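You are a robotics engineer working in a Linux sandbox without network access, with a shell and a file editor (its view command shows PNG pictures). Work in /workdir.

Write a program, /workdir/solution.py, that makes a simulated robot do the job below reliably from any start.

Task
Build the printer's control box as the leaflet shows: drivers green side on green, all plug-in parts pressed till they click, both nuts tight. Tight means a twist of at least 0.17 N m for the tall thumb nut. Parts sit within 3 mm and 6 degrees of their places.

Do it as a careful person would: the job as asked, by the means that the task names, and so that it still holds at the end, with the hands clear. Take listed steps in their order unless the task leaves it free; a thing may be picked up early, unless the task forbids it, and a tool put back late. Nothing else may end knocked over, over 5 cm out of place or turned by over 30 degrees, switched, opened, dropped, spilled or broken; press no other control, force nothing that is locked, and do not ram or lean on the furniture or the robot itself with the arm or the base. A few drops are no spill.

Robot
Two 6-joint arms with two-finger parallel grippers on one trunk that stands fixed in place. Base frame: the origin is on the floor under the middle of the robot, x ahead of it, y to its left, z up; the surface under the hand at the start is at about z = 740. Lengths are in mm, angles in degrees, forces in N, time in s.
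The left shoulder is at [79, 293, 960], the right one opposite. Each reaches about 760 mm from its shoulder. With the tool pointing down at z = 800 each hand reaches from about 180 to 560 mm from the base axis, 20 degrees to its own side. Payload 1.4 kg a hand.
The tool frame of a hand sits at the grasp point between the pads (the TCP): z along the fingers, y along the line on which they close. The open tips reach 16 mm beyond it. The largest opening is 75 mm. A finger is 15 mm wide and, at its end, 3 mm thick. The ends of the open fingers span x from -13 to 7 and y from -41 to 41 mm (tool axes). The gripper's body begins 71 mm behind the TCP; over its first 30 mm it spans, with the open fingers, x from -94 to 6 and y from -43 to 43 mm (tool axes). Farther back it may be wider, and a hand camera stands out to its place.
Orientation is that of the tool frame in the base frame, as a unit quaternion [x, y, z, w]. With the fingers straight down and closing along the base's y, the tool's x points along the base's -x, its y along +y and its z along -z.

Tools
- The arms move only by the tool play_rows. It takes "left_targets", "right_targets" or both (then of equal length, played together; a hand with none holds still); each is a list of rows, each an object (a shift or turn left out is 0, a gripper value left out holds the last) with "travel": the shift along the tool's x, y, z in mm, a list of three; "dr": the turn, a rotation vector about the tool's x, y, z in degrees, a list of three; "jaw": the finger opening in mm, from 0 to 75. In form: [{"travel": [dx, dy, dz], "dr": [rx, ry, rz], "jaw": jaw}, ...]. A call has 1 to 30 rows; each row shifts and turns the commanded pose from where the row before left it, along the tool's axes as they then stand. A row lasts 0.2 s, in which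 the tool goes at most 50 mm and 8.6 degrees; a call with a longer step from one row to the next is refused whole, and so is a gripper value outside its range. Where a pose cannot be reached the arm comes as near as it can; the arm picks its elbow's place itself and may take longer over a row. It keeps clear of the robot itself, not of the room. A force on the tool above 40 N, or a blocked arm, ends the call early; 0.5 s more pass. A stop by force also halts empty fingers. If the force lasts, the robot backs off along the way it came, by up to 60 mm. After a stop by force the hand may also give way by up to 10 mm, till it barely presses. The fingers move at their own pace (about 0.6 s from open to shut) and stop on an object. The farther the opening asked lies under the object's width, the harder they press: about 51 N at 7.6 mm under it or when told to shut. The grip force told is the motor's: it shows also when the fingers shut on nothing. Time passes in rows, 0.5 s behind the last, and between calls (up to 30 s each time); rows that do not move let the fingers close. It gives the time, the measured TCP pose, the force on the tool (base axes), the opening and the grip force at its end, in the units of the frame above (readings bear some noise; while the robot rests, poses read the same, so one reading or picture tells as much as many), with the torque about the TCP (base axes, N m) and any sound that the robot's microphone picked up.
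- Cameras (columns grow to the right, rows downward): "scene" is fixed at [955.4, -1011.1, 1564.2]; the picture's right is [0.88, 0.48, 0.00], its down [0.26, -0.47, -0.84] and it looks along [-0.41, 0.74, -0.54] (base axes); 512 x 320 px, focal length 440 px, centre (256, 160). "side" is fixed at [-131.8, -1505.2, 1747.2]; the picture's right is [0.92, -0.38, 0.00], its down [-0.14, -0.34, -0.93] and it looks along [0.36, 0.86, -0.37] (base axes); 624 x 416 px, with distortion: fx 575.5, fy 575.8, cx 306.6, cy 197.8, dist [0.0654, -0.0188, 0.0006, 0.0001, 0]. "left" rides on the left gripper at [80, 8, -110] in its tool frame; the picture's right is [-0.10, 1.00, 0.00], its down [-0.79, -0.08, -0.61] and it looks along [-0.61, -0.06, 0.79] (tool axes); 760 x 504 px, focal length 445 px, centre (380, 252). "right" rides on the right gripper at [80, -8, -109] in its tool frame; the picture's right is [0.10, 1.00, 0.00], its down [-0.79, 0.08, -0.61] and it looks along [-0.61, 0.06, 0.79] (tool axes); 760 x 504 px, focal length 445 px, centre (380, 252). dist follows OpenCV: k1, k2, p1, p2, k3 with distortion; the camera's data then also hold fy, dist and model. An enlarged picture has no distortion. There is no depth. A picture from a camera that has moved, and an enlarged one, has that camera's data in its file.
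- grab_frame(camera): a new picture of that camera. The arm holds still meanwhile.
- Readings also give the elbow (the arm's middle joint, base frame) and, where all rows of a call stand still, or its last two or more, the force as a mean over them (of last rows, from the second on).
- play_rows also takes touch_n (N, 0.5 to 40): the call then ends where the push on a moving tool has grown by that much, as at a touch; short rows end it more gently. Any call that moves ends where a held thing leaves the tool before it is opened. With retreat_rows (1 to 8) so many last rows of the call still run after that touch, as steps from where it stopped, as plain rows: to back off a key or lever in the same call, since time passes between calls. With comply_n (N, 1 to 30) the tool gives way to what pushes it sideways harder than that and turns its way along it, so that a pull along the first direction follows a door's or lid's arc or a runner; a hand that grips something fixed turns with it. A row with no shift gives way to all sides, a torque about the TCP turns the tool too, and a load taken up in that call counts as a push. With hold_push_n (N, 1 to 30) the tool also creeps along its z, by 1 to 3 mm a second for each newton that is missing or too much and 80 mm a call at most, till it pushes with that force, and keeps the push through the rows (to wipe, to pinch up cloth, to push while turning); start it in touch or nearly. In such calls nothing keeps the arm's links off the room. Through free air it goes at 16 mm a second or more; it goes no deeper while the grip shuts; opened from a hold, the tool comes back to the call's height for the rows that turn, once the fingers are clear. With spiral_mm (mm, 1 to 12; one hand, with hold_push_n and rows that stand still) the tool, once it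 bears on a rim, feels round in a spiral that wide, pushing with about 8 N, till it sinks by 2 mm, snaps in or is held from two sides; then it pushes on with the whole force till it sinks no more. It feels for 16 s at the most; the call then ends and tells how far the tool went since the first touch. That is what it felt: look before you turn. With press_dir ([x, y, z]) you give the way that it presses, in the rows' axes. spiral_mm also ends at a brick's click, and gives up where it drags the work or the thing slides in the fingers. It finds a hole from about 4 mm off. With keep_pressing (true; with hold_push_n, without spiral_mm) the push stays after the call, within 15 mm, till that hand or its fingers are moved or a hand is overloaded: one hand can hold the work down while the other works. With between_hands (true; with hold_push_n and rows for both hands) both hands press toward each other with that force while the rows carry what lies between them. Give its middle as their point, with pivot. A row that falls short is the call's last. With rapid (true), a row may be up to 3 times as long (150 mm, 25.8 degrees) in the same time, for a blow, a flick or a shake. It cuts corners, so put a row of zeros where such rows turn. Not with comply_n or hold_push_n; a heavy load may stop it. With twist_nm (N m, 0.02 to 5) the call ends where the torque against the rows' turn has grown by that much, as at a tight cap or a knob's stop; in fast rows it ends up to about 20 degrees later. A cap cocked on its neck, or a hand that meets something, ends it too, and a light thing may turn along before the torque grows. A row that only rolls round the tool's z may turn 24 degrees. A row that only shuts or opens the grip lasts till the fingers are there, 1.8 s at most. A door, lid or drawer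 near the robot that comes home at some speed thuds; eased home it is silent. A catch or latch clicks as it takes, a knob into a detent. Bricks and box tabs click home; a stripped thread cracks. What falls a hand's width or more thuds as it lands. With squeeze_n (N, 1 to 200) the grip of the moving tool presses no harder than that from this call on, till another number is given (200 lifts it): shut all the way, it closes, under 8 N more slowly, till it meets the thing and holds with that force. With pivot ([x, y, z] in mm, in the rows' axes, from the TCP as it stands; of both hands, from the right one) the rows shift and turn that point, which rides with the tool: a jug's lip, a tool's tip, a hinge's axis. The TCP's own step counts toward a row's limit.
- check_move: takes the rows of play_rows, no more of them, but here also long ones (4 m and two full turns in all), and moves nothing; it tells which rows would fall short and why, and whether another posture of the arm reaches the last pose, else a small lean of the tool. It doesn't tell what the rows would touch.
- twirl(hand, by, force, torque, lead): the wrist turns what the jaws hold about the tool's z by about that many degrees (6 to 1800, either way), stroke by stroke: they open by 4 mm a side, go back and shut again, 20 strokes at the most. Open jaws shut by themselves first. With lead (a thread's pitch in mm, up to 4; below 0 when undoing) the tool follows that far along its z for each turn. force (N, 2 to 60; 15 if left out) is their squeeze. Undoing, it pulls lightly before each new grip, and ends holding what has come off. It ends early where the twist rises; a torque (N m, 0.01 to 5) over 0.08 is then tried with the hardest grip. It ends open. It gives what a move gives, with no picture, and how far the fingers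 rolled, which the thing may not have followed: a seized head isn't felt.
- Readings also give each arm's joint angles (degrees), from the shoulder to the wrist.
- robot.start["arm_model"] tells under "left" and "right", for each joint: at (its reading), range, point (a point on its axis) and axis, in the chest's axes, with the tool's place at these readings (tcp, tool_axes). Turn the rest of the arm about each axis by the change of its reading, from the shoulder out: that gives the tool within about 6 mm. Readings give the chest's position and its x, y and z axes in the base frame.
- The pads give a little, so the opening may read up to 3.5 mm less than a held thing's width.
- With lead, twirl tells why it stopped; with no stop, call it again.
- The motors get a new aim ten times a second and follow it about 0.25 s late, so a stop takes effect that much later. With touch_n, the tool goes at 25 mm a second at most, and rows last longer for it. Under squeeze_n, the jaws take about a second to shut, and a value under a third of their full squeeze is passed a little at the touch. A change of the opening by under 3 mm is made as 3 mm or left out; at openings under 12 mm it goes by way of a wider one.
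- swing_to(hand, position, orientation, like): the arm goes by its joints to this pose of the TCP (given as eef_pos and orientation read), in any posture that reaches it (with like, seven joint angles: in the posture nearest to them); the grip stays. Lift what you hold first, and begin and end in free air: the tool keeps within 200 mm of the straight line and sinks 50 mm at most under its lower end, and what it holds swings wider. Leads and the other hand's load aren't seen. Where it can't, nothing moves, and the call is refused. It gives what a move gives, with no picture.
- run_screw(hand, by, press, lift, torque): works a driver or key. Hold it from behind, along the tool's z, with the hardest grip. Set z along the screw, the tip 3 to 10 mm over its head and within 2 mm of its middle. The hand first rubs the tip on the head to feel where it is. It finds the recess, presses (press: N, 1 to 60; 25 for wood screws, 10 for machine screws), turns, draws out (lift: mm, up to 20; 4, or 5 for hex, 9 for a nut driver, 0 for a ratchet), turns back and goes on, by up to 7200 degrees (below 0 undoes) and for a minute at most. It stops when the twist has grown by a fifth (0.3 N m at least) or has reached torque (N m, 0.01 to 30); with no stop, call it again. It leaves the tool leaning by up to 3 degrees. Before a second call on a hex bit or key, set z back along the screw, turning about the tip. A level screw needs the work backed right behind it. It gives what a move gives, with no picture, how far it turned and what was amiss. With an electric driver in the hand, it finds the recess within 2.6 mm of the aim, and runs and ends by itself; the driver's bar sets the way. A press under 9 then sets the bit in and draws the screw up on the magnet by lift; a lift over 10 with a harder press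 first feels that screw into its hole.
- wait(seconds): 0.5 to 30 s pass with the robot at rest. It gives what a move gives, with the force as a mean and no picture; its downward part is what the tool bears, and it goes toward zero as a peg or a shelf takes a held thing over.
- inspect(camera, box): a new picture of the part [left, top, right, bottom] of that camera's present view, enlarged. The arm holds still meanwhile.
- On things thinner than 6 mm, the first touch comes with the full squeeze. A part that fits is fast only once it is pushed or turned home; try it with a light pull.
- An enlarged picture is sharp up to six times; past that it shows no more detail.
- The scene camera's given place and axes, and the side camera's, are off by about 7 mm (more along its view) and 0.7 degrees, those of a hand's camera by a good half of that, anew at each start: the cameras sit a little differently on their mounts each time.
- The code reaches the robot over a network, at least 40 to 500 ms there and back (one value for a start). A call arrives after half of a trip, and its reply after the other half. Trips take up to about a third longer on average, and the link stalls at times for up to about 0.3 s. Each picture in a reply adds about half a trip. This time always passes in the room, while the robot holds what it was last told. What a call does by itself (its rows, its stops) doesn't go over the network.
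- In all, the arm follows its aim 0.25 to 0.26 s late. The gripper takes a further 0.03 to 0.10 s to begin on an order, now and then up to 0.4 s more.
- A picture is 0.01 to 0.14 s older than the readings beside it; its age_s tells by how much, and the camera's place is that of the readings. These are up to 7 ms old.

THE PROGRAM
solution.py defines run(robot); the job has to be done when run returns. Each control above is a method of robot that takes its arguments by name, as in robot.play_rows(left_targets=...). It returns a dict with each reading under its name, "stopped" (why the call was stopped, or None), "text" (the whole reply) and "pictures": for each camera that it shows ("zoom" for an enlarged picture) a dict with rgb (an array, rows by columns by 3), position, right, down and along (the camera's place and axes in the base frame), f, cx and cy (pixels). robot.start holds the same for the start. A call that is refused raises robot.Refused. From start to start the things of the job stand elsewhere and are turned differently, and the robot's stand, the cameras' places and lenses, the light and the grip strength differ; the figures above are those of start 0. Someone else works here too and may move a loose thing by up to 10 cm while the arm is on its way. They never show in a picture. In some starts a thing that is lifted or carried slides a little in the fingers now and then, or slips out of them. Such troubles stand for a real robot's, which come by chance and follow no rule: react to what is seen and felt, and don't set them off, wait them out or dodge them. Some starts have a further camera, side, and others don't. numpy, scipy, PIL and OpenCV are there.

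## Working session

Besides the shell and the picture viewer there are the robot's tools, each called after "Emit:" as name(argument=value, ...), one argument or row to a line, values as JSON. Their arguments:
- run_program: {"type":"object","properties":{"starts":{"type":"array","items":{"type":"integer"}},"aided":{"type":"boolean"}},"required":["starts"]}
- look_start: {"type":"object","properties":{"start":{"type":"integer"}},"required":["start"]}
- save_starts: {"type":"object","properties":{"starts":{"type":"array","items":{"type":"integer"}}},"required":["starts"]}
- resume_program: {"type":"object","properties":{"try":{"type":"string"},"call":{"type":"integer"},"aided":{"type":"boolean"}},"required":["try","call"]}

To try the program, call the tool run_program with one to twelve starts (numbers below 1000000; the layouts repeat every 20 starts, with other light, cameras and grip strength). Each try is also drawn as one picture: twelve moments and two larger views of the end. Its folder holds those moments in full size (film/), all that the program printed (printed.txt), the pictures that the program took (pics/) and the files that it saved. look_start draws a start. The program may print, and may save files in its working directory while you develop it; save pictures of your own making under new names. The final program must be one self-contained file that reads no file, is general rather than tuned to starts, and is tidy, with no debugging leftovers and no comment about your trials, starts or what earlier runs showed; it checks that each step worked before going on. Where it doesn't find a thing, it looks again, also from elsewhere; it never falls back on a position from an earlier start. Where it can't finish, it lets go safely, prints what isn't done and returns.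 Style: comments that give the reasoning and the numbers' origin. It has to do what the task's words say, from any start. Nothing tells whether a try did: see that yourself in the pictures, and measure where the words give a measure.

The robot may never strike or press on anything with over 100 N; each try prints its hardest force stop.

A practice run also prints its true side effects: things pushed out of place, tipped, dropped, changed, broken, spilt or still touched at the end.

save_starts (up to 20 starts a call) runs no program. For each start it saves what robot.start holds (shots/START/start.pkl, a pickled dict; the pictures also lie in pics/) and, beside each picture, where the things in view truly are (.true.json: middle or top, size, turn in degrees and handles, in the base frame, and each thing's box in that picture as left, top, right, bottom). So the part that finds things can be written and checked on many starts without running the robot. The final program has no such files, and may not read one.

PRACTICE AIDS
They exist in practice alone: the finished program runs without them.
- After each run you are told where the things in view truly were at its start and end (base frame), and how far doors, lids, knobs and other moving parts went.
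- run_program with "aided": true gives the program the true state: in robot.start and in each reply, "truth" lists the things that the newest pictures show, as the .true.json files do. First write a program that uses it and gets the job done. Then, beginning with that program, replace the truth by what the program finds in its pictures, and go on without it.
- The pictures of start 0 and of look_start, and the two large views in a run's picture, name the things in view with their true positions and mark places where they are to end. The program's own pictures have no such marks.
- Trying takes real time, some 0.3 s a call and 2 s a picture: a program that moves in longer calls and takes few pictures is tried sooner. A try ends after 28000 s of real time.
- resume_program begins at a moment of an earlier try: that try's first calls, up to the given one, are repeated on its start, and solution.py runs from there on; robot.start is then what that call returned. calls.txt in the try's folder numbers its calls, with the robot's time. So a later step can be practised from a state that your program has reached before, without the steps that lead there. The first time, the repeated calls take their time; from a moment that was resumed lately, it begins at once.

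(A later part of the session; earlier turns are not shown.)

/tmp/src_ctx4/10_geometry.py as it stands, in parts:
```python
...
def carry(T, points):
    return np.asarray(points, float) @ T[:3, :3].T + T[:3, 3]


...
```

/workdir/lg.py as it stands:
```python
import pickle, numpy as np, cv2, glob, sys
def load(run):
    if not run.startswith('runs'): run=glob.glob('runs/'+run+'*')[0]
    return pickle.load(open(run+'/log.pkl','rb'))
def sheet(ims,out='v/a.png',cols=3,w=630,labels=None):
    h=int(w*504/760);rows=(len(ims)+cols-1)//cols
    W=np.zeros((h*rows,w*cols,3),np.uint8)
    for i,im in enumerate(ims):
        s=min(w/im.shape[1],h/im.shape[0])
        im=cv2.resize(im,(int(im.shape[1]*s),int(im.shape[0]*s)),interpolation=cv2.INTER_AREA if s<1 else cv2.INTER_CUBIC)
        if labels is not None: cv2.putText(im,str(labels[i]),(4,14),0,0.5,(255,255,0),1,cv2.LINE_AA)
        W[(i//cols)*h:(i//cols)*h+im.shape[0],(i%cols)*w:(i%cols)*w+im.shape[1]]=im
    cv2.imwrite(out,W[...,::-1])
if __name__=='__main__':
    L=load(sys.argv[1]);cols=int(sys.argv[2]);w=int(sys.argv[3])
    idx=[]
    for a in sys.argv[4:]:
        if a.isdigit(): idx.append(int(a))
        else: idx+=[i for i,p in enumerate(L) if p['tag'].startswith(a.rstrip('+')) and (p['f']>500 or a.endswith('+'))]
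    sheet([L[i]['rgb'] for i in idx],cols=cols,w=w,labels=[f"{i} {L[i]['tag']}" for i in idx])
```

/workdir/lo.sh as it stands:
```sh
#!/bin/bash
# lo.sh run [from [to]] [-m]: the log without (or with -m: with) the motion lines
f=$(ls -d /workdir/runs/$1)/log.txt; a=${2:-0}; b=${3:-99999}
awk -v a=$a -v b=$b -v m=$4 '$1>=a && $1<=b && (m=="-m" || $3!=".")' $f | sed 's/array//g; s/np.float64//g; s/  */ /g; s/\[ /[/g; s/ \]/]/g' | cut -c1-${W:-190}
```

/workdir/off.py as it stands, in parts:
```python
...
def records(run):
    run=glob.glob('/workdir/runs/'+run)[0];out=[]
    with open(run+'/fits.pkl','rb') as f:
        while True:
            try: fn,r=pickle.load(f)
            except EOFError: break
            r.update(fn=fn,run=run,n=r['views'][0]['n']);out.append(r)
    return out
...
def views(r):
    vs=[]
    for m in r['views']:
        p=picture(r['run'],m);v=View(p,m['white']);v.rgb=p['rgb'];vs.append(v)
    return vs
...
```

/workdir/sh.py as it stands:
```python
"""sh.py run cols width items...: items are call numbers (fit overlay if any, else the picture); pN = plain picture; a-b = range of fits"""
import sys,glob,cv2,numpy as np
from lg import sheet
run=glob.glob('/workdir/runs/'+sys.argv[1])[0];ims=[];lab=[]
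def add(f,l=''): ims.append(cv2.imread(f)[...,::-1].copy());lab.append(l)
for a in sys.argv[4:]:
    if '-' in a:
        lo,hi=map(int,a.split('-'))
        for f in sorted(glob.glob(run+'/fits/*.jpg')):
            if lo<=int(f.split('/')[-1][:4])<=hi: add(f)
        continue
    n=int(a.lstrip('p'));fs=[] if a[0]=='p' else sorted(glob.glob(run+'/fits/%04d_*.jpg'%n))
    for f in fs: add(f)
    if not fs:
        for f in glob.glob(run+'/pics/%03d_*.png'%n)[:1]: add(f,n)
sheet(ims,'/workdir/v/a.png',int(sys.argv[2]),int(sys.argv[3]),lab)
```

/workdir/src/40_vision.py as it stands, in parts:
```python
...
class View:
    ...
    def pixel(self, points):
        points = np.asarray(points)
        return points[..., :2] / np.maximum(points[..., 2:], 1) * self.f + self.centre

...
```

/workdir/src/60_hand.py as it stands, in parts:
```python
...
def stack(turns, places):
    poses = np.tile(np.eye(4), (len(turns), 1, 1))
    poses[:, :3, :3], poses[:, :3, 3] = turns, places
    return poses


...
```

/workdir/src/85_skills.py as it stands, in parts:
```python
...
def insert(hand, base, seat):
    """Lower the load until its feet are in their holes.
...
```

View /workdir/v/a.png

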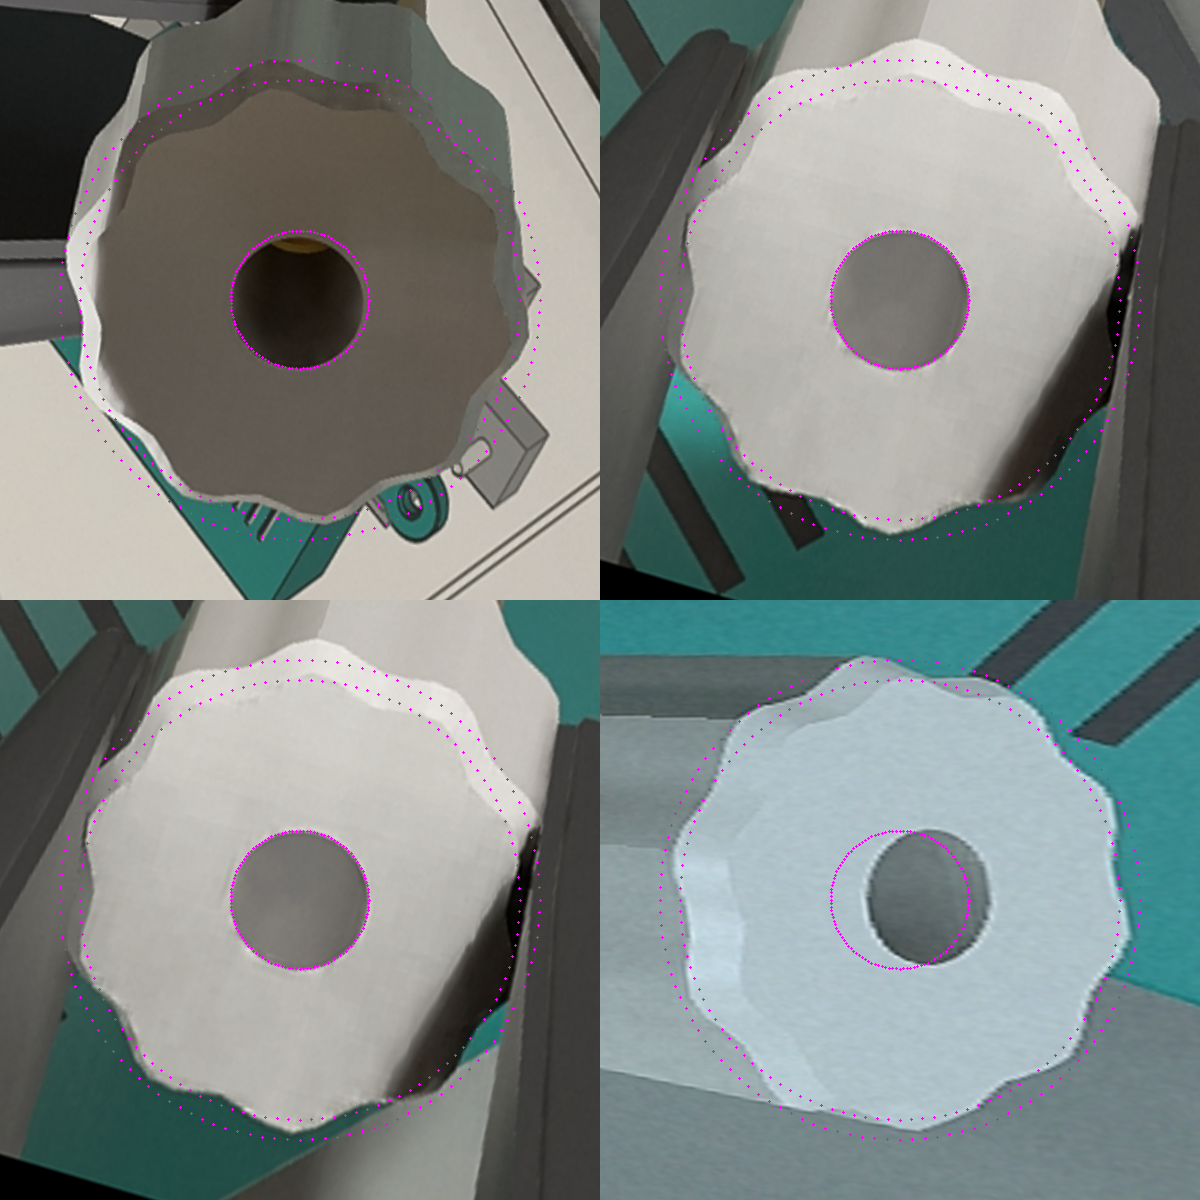

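```bash
cd /workdir && export OMP_NUM_THREADS=1 && ./lo.sh 017_start5 95 247 | cut -c1-170; python - <<'EOF'
import json
for t in json.load(open('/workdir/shots/0/pics/000_left.true.json')): print(t)
EOF
```

```text
 95 228 identify l case OK [370.4 154.1 766.] q0.59 a0.99 n657 low -4 vs truth [0.4 -2.3 -0.9] yaw -102/-101 tilt 1/0
 95 228 stage 25.71443831059967 0 25.71443831059967 None [418.1 144.8 737.6] -101.66163534771954
 95 228 == checkpoint 95 staged
 95 228 pick hood 1.9 left [520.1 481.6 763.9] w39 pad[-0. -0. 39.5] a+8
 97 241 measure l case OK q0.58 a0.99 n620 moved(tool) [1.3 0.3 -0.1] [0.1 1.2 0.3] vs truth [-0.9 -1.8 -0.9] yaw -102/-101 tilt 0/0 
 98 241 measure l case OK q0.56 a0.99 n621 moved(tool) [0. 0. -0.1] [-0. 0.2 0.] vs truth [-0.9 -1.8 -0.7] yaw -102/-101 tilt 0/0 
 103 252 measure l hood OK q0.47 a0.78 n439 moved(tool) [3.2 3.1 -2.9] [-0.2 0.1 -0.1] vs truth [-1.3 3.9 -0.8] yaw -105/-105 tilt 1/0 
 106 256 measure l hood OK q0.48 a0.77 n445 moved(tool) [0.8 0. 1.] [-0. 0.1 0.1] vs truth [-2. 4.3 -1.8] yaw -105/-105 tilt 1/0 
 109 259 measure l hood OK q0.46 a0.73 n462 moved(tool) [-0.2 -1. -0.1] [0.1 0.1 0.] vs truth [-2.1 3.3 -1.9] yaw -105/-105 tilt 1/0 
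 117 270 measure l hood OK q0.43 a0.73 n464 moved(tool) [-0.3 -2.7 1.2] [8. -0.1 -0.2] vs truth [-1.1 2.8 -3.5] yaw -104/-104 tilt 1/1 
 117 270 holding w39 pad[0.3 -0.7 43.5] a+8 finish 0.3 onward inf
 117 270 == checkpoint 117 holding hood
 119 276 measure l hood OK q0.39 a0.74 n464 moved(tool) [0. 0. -0.1] [0. 0.1 0.1] vs truth [-0.2 -0.3 -3.] yaw -102/-102 tilt 1/1 
 120 276 measure l case OK q0.71 a0.98 n128 moved(tool) [0.3 1.6 0.] [0. -0.1 -0.3] vs truth [-0.8 -0.2 -0.5] yaw -102/-101 tilt 0/0 
 122 280 measure l hood OK q0.39 a0.73 n464 moved(tool) [0. 0. -0.1] [-0. 0. 0.] vs truth [0.2 0.4 -2.4] yaw -101/-101 tilt 1/0 
 123 280 measure l case OK q0.72 a0.99 n138 moved(tool) [-0.1 0.7 0.] [0.1 -0.1 -0.2] vs truth [-0.6 0.5 -0.5] yaw -101/-101 tilt 0/0 
 125 283 measure l hood OK q0.38 a0.71 n469 moved(tool) [-0. -0. 0.1] [-0.1 -0. 0.] vs truth [0.2 0.4 -2.6] yaw -101/-101 tilt 0/1 
 126 283 measure l case OK q0.53 a0.97 n147 moved(tool) [-0.1 -0.1 0.2] [-0. -0.2 0.1] vs truth [-0.5 0.4 -0.7] yaw -101/-101 tilt 0/0 
 126 283 aim 7 1.1 off [-1. 0.1 22.] [-0.1 0.2 0.2]
 127 287 aim 5.7 1.1 off [0. -1. 21.] [-0.2 0.2 -0.1]
 128 288 aim 4.4 0.9 off [-0.4 -0.7 17.8] [0. 0.2 0.]
 129 290 aim 3.1000000000000005 1.4 off [0.2 1.4 18.6] [0.4 0.1 0.]
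 130 291 aim 3 1.6 off [-0.4 1.1 18.4] [0.2 -0.1 0.3]
 131 291 measure l hood OK q0.39 a0.72 n463 moved(tool) [0. 0. 0.] [-0. 0. 0.] vs truth [0. -0.2 -2.3] yaw -101/-101 tilt 0/1 
 132 291 measure l case OK q0.67 a0.97 n145 moved(tool) [-0.5 -1.3 2.6] [0.2 0.1 0.] vs truth [-0.2 -0.6 -3.4] yaw -101/-101 tilt 0/0 
 132 291 aim 3 1.6 off [-1.3 0.6 21.1] [0.3 0.1 0.3]
 133 294 aim 3 0.5 off [0.3 -0.2 18.4] [-0.1 0.1 -0.1]
 134 294 measure l hood OK q0.39 a0.72 n463 moved(tool) [0. -0. -0.1] [-0. 0. 0.] vs truth [-1. -1.7 -2.9] yaw -102/-101 tilt 0/1 
 135 294 measure l case OK q0.66 a0.97 n139 moved(tool) [0.6 -0.7 0.3] [0. 0.1 0.3] vs truth [-1. -1.1 -3.8] yaw -102/-101 tilt 0/0 
 135 294 aim 3 0.7 off [-0.3 0.3 19.] [0. 0.2 0.2]
 137 300 measure l hood OK q0.38 a0.72 n464 moved(tool) [-0.1 0. 0.1] [-0. -0. 0.] vs truth [-0.6 -1.2 -3.2] yaw -102/-101 tilt 0/1 
 138 300 measure l case BAD q0.35 a0.91 n144 moved(tool) [0.2 0.6 -1.9] [0.1 -0. -0.1] vs truth [-1.1 -0.7 -2.8] yaw -102/-102 tilt 0/0 
 138 300 peck 0 hood 1.0 3.0 off [-0.7 -0.4 2.6] [-0.2 0.3 0.2] votes 0.00
 138 300 == checkpoint 138 inserted hood
 143 310 measure l case BAD q0.37 a0.92 n106 moved(tool) [0.4 -0. -2.7] [0.2 -0. -0.4] vs truth [-1.5 -1.4 -1.1] yaw -101/-102 tilt 0/0 
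 144 310 measure l hood OK q0.45 a0.78 n460 moved(tool) [0.2 -0.7 -0.7] [0.1 0.4 0.1] vs truth [-1. -2. -1.6] yaw -102/-101 tilt 1/0 
 144 310 sits hood 3.3 0.6 [0.1 -0.7 3.2] [-0.5 0.2 0.2]
 144 310 TROUBLE the hood does not sit in its place
 148 316 identify l hood OK [418.2 151.4 766.] q0.51 a0.78 n613 low 10 vs truth [-0.5 -1. -2.6] yaw -101/-101 tilt 1/0
 148 316 pick hood 0.0 left [416.5 147. 773.4] w39 pad[0. 0. 39.5] a+0
 150 321 measure l case OK q0.49 a0.92 n68 moved(tool) [-0.6 -1.7 -2.2] [0.2 -0.1 0.1] vs truth [-0.8 -2.9 -1.6] yaw -102/-102 tilt 0/0 
 151 321 measure l case OK q0.48 a0.94 n68 moved(tool) [0.1 0.2 -0.1] [0.1 -0.1 -0.] vs truth [-0.9 -2.7 -1.5] yaw -102/-102 tilt 1/0 
 154 326 measure l hood OK q0.47 a0.76 n468 moved(tool) [-0.5 0.2 -0.2] [0.1 0.1 -0.1] vs truth [0.1 -0.9 -2.4] yaw -101/-101 tilt 1/0 
 156 329 measure l hood OK q0.46 a0.74 n458 moved(tool) [0.2 0.1 0.4] [0.1 -0.1 -0.] vs truth [-0.1 -0.7 -2.7] yaw -101/-101 tilt 1/0 
 158 331 measure l hood OK q0.44 a0.73 n474 moved(tool) [-0.1 -0.2 -0.1] [0. 0. 0.1] vs truth [0. -0.9 -2.6] yaw -101/-101 tilt 1/0 
 164 340 measure l hood OK q0.44 a0.73 n451 moved(tool) [0.3 -0.1 0.2] [-0.1 -0.2 0.3] vs truth [-1. -2.4 -2.2] yaw -102/-102 tilt 1/0 
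 164 340 holding w39 pad[-0.1 0. 40.1] a+0 finish 0.0 onward inf
 164 340 == checkpoint 164 holding hood
 166 343 measure l hood OK q0.43 a0.72 n450 moved(tool) [0.1 -0. -0.1] [0. 0.1 -0.1] vs truth [0.3 -1. -3.1] yaw -102/-102 tilt 0/1 
 167 343 measure l case OK q0.71 a0.98 n133 moved(tool) [-0.1 2.2 -0.8] [0. -0.1 -0.2] vs truth [-0.4 -0.5 -0.7] yaw -102/-101 tilt 1/0 
 169 347 measure l hood OK q0.44 a0.72 n451 moved(tool) [-0.1 -0. 0.1] [0. -0. 0.] vs truth [0.8 -0.4 -2.5] yaw -102/-102 tilt 0/1 
 170 347 measure l case OK q0.75 a0.99 n131 moved(tool) [-0.1 0.6 -0.1] [-0. -0.1 0.] vs truth [-0.1 -0. -0.6] yaw -102/-101 tilt 1/0 
 172 351 measure l hood OK q0.44 a0.72 n451 moved(tool) [-0. -0. 0.] [-0. 0. 0.] vs truth [0.4 -0.5 -3.] yaw -102/-102 tilt 1/1 
 173 351 measure l case OK q0.41 a0.97 n147 moved(tool) [-0.8 -0.8 -0.5] [-0. 0.3 0.5] vs truth [0.5 -1. -0.1] yaw -102/-101 tilt 1/0 
 173 351 aim 7 2.4 off [-1.8 -1. 21.] [0.5 -0.1 0.4]
 174 355 aim 5.7 1.0 off [-0.3 0.9 19.9] [0.3 -0.1 0.]
 175 356 aim 4.4 0.9 off [0.4 -0.6 18.9] [-0.2 -0.2 0.1]
 176 357 aim 3.1000000000000005 1.4 off [0.3 -1. 17.8] [-0.2 -0.1 -0.2]
 177 358 aim 3 1.7 off [0.8 1.4 18.8] [0.1 -0.3 -0.1]
 178 358 measure l hood OK q0.44 a0.72 n456 moved(tool) [0.1 -0. -0.1] [0. 0. -0.] vs truth [-0.8 -2.6 -2.1] yaw -102/-102 tilt 1/1 
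 179 358 measure l case OK q0.75 a0.99 n129 moved(tool) [1.2 -1.4 0.] [0.1 -0.2 -0.4] vs truth [-1. -2.1 -0.1] yaw -102/-101 tilt 1/0 
 179 358 aim 3 3.3 off [-0.5 2.6 18.9] [-0.1 -0.2 -0.4]
 180 362 aim 3 1.9 off [-0.4 -1.7 16.3] [-0.6 0.3 -0.1]
 181 364 aim 3 0.7 off [-0.6 -0.1 17.5] [-0.1 0.1 0.1]
 182 365 aim 3 1.1 off [0.3 0.9 18.2] [0.5 0. -0.1]
 183 366 aim 3 1.7 off [0.3 1.6 19.2] [0.4 0. 0.]
 184 366 measure l hood OK q0.43 a0.71 n451 moved(tool) [-0. 0. 0.1] [-0. -0. 0.] vs truth [-1.1 -2.2 -2.9] yaw -102/-102 tilt 1/1 
 185 366 measure l case OK q0.70 a0.98 n135 moved(tool) [-0.8 -2. 5.6] [0. 0.1 -0.] vs truth [-0.6 -4.2 -5.7] yaw -102/-101 tilt 1/0 
 185 366 aim 3 1.8 off [-1.6 0.8 24.7] [0.5 0.1 -0.]
 186 370 aim 3 1.9 off [-0.7 -1.6 19.] [-0.2 0. -0.1]
 187 371 aim 3 1.3 off [-0.3 -1.2 17.8] [-0.2 0.1 0.1]
 188 372 aim 3 0.9 off [-0.9 0.3 17.3] [-0.1 0.1 0.1]
 189 374 aim 3 0.4 off [-0.3 -0.3 17.3] [-0.1 0.1 -0.]
 190 374 measure l hood OK q0.43 a0.72 n451 moved(tool) [-0. 0. 0.] [0. -0. -0.] vs truth [-0.1 -2.4 -2.3] yaw -102/-102 tilt 1/0 
 191 374 measure l case OK q0.58 a0.97 n150 moved(tool) [-0.3 0.1 0.3] [0.1 -0.1 0.1] vs truth [-0.3 -4.2 -6.] yaw -102/-102 tilt 1/0 
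 191 374 aim 3 0.6 off [-0.2 -0.4 17.6] [-0.2 0.2 0.1]
 193 380 measure l hood OK q0.42 a0.72 n452 moved(tool) [0.1 0. -0.1] [-0. 0.1 -0.] vs truth [-1. -2.6 -3.1] yaw -102/-102 tilt 1/1 
 194 380 measure l case OK q0.45 a0.93 n139 moved(tool) [0.6 1.1 -4.7] [-0.2 -0. -0.1] vs truth [-0.6 -2. -2.3] yaw -102/-102 tilt 1/0 
 194 380 peck 0 hood 0.8 0.3 off [0.8 0.2 0.1] [-0.3 0.1 0.] votes 0.00
 194 380 == checkpoint 194 inserted hood
 199 389 measure l case OK q0.40 a0.92 n85 moved(tool) [-0.6 -0.2 4.9] [0. -0.1 -0.2] vs truth [-0.1 -2.3 -6.2] yaw -102/-102 tilt 1/0 
 200 389 measure l hood OK q0.47 a0.76 n454 moved(tool) [-0.1 0.3 -0.5] [-0.1 0.5 0.1] vs truth [-0.9 -2.4 -1.8] yaw -102/-102 tilt 1/0 
 200 389 sits hood 5.3 1.0 [0.3 -0.5 5.3] [-0.9 0.3 -0.3]
 200 389 TROUBLE the hood does not sit in its place
 204 396 identify l hood OK [418.1 147.6 766.] q0.59 a0.84 n516 low 10 vs truth [-0.2 -1.4 -2.1] yaw 78/-102 tilt 1/0
 204 396 pick hood 0.0 left [417.8 144.6 773.9] w39 pad[0. -0. 39.5] a+0
 206 400 measure l case OK q0.47 a0.93 n116 moved(tool) [0.4 0.3 -4.4] [-0. -0.2 0.2] vs truth [-0.4 -2. -1.8] yaw -102/-102 tilt 1/0 
 207 400 measure l case OK q0.47 a0.92 n120 moved(tool) [0.1 -0.3 -0.4] [-0.1 -0.3 -0.] vs truth [-0.5 -2.2 -1.4] yaw -102/-102 tilt 1/0 
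 210 405 measure l hood OK q0.47 a0.76 n463 moved(tool) [0.6 -1.4 0.1] [0. 0.2 0.] vs truth [-1.1 -2.7 -2.2] yaw -102/-102 tilt 1/0 
 212 408 measure l hood OK q0.46 a0.75 n472 moved(tool) [-0.1 0.1 0.4] [0.1 -0.2 -0.1] vs truth [-1. -2.6 -2.6] yaw -102/-102 tilt 1/0 
 214 410 measure l hood OK q0.44 a0.73 n474 moved(tool) [-0.2 1. 0.1] [-0. -0.1 -0.] vs truth [-0.6 -1.6 -2.8] yaw -102/-102 tilt 1/0 
 223 423 measure l hood OK q0.45 a0.73 n451 moved(tool) [-0. -0.1 -0.2] [-0.1 -0.1 -0.1] vs truth [-0.4 -1.3 -2.4] yaw -102/-102 tilt 1/0 
 223 423 holding w39 pad[-0.1 0.4 39.9] a+0 finish 0.0 onward inf
 223 423 == checkpoint 223 holding hood
 225 426 measure l hood OK q0.44 a0.71 n451 moved(tool) [0. -0. 0.] [0. -0. -0.] vs truth [-0.1 -1.9 -2.9] yaw -102/-102 tilt 1/2 
 226 426 measure l case OK q0.72 a0.99 n114 moved(tool) [-0.1 0.5 -1.3] [0. 0.2 0.2] vs truth [-0.3 -1.7 -0.1] yaw -102/-102 tilt 1/0 
 228 430 measure l hood OK q0.43 a0.71 n451 moved(tool) [0. -0. -0.1] [0. 0.1 -0.] vs truth [0.4 -1.5 -3.2] yaw -102/-102 tilt 1/1 
 229 430 measure l case OK q0.61 a0.98 n131 moved(tool) [0.1 0.2 0.3] [0. -0.1 -0.1] vs truth [-0.3 -1.5 -0.4] yaw -102/-102 tilt 1/0 
 231 434 measure l hood OK q0.43 a0.71 n451 moved(tool) [-0.1 0. 0.1] [0. -0. 0.] vs truth [-0.4 -1.5 -2.8] yaw -102/-102 tilt 1/1 
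 232 434 measure l case OK q0.42 a0.98 n142 moved(tool) [-0.5 -0.3 -0.2] [-0.2 0.1 0.6] vs truth [0.1 -1.9 -0.2] yaw -102/-102 tilt 0/0 
 232 434 aim 7 1.7 off [0.1 -0.6 22.3] [0.1 -0.2 0.7]
 233 438 aim 5.7 1.4 off [-0.6 -1. 19.7] [-0.3 0.1 -0.1]
 234 439 aim 4.4 0.7 off [-0.7 -0.1 19.2] [-0.2 0.1 -0.]
 235 440 aim 3.1000000000000005 0.6 off [-0.1 0.5 17.5] [0.1 -0.2 0.1]
 236 441 aim 3 0.5 off [-0.1 0.4 17.6] [0.1 -0.2 0.1]
 237 441 measure l hood OK q0.44 a0.72 n451 moved(tool) [0.1 -0. -0.1] [0. 0.1 -0.] vs truth [-0.4 -1.6 -2.3] yaw -102/-102 tilt 1/1 
 238 441 measure l case OK q0.44 a0.95 n137 moved(tool) [-0.6 -0.2 -0.3] [0. 0.4 0.1] vs truth [0.7 -2.3 0.1] yaw -103/-102 tilt 0/0 
 238 441 aim 3 0.8 off [-0.3 -0.4 17.6] [0.4 -0.1 0.2]
 240 447 measure l hood OK q0.42 a0.71 n449 moved(tool) [-0. 0. 0.1] [0. 0. -0.] vs truth [0.2 -1.9 -3.3] yaw -103/-102 tilt 1/1 
 241 447 measure l case BAD q0.36 a0.95 n114 moved(tool) [0.8 0.3 1.1] [-0.1 -0. -0.4] vs truth [-1. -1.9 -1.] yaw -102/-102 tilt 0/0 
 241 447 peck 0 hood 0.8 -0.3 off [-0.1 -0.8 -0.4] [0.4 -0. -0.] votes 0.00
 241 447 == checkpoint 241 inserted hood
 246 456 measure l case OK q0.43 a0.94 n68 moved(tool) [0.5 -0.2 0.9] [-0. 0. -0.3] vs truth [-0.9 -2.4 -0.8] yaw -102/-102 tilt 0/0 
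 247 456 measure l hood OK q0.47 a0.75 n460 moved(tool) [-0.2 -0.3 0.2] [-0.1 1.1 -0.1] vs truth [-0.7 -2.2 -1.8] yaw -102/-102 tilt 1/0 
 247 456 sits hood 0.6 0.8 [-0. -0.6 0.] [-0.8 0. -0.2]
 247 456 == checkpoint 247 done 1
 247 456 pick thumb nut 20.7 left [557.3 310.9 753.2] w24 pad[-1. -0. 36.7] a+75
time_s
things
```

```bash
cd /workdir && export OMP_NUM_THREADS=1 && python sh.py 017_start5 3 520 98-99 136-144 193-200
```

```text
(no output)
```

View /workdir/v/a.png

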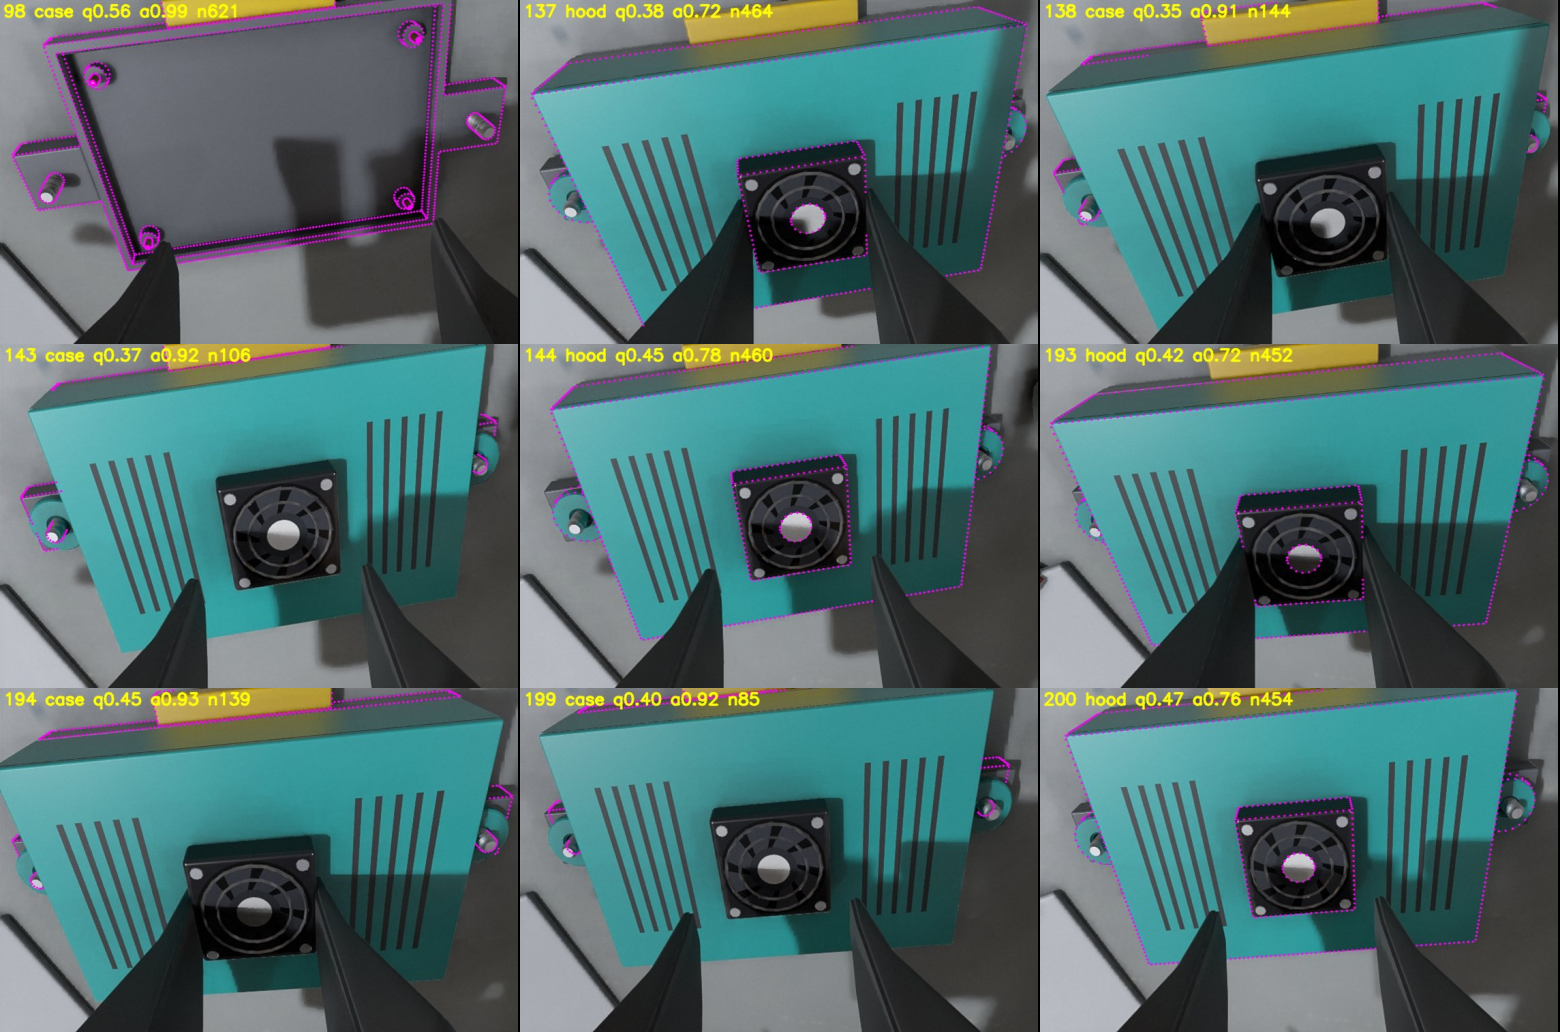

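```bash
cd /workdir && export OMP_NUM_THREADS=1 && python - <<'EOF'
import json
for t in json.load(open('/workdir/shots/0/pics/000_left.true.json'))['things']: print(t)
EOF
cat > /tmp/a.py <<'EOF'
import sys; sys.path.insert(0,'/workdir')
from off import *
ims=[]
for run,n,z in (('017_start5',144,33.4),('017_start0',210,33.4)):
    r=[r for r in records(run) if r['n']==n and r['shape']=='hood'][0];v=views(r)[0]
    S=7;t=(np.arange(210*S)-105*S+.5)/S;u=(np.arange(110*S)-55*S+.5)/S
    P=np.stack(np.broadcast_arrays(t,-u[:,None],z+0*t),-1)
    px=v.pixel(carry(r['out'],P))
    im=cv2.remap(v.rgb,np.float32(px-.5),None,cv2.INTER_CUBIC)
    for x in range(-100,101,10):
        for y in range(-50,51,10): cv2.circle(im,(int((x+105)*S),int((55-y)*S)),2,(255,0,255) if x and y else (255,255,0),-1)
    ims.append(im)
    g=im[55*S-60:55*S+60,:,1].mean(0);d=np.gradient(g)
    print([round(t[i],1) for i in range(2,len(t)-2) if abs(d[i])>4 and abs(d[i])>=abs(d[i-2:i+3]).max() and 22<abs(t[i])<80])
cv2.imwrite('v/a.png',np.vstack(ims)[...,::-1])
EOF
python /tmp/a.py
```

```text
{'name': 'controller case', 'centre': [560.0, 50.0, 754.0], 'size': [196.0, 105.0, 29.0], 'yaw': -90.0, 'tilt': 0, 'foot_top_z': [740.0, 769.0], 'box': [174, 225, 377, 312]}
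{'name': 'controller card', 'centre': [543.0, -188.0, 760.0], 'size': [128.0, 80.0, 18.0], 'yaw': -13.0, 'tilt': 9, 'foot_top_z': [740.0, 780.0], 'box': [0, 217, 95, 304]}
{'name': 'fan hood', 'centre': [494.0, 377.0, 768.0], 'size': [194.0, 96.0, 45.0], 'yaw': -105.0, 'tilt': 0, 'foot_top_z': [746.0, 791.0], 'box': [534, 143, 760, 292]}
{'name': 'motor driver', 'centre': [449.0, -290.0, 757.0], 'size': [16.0, 20.0, 23.0], 'yaw': -75.0, 'tilt': 180, 'foot_top_z': [746.0, 769.0]}
{'name': 'motor driver', 'centre': [406.0, -347.0, 757.0], 'size': [16.0, 20.0, 23.0], 'yaw': -7.0, 'tilt': 180, 'foot_top_z': [746.0, 769.0]}
{'name': 'motor driver', 'centre': [450.0, -318.0, 757.0], 'size': [16.0, 20.0, 23.0], 'yaw': 61.0, 'tilt': 180, 'foot_top_z': [746.0, 769.0]}
{'name': 'motor driver', 'centre': [572.0, -282.0, 748.0], 'size': [16.0, 20.0, 23.0], 'yaw': -150.0, 'tilt': 96, 'foot_top_z': [739.0, 757.0]}
{'name': 'flat fuse', 'centre': [362.0, -220.0, 749.0], 'size': [19.0, 5.0, 19.0], 'yaw': -52.0, 'tilt': 114, 'foot_top_z': [740.0, 758.0]}
{'name': 'terminal block', 'centre': [401.0, -269.0, 757.0], 'size': [22.0, 11.0, 22.0], 'yaw': -86.0, 'tilt': 0, 'foot_top_z': [746.0, 767.0]}
{'name': 'tall thumb nut', 'centre': [506.0, 180.0, 754.0], 'size': [24.0, 24.0, 42.0], 'yaw': -73.0, 'tilt': 70, 'foot_top_z': [735.0, 772.0], 'box': [385, 217, 437, 244]}
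{'name': 'tall thumb nut', 'centre': [353.0, 366.0, 756.0], 'size': [24.0, 24.0, 42.0], 'yaw': 106.0, 'tilt': 81, 'foot_top_z': [741.0, 771.0], 'box': [664, 14, 752, 68]}
{'name': 'fan hood board', 'centre': [439.0, 330.0, 743.0], 'size': [300.0, 190.0, 6.0], 'yaw': -90.0, 'tilt': 0, 'foot_top_z': [740.0, 746.0], 'box': [409, 14, 760, 248]}
{'name': 'circuit parts board', 'centre': [459.0, -235.0, 747.0], 'size': [300.0, 190.0, 15.0], 'yaw': -86.0, 'tilt': 0, 'foot_top_z': [740.0, 755.0], 'box': [0, 53, 144, 262]}
[np.float64(-72.1), np.float64(-59.4), np.float64(-57.4), np.float64(-53.4), np.float64(-51.4), np.float64(-47.4), np.float64(-45.4), np.float64(-41.4), np.float64(-39.2), np.float64(-35.4), np.float64(-33.2), np.float64(-26.1), np.float64(-22.2), np.float64(33.1), np.float64(35.1), np.float64(39.1), np.float64(41.1), np.float64(45.1), np.float64(47.2), np.float64(51.2), np.float64(53.2), np.float64(57.2), np.float64(59.2), np.float64(72.1), np.float64(78.1)]
[np.float64(-59.4), np.float64(-57.4), np.float64(-53.4), np.float64(-51.2), np.float64(-47.4), np.float64(-45.2), np.float64(-41.2), np.float64(-39.2), np.float64(-35.2), np.float64(-33.2), np.float64(25.5), np.float64(32.9), np.float64(34.9), np.float64(39.1), np.float64(39.8), np.float64(40.2), np.float64(40.9), np.float64(45.1), np.float64(46.9), np.float64(51.1), np.float64(53.1), np.float64(57.1), np.float64(59.1), np.float64(71.9)]
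```

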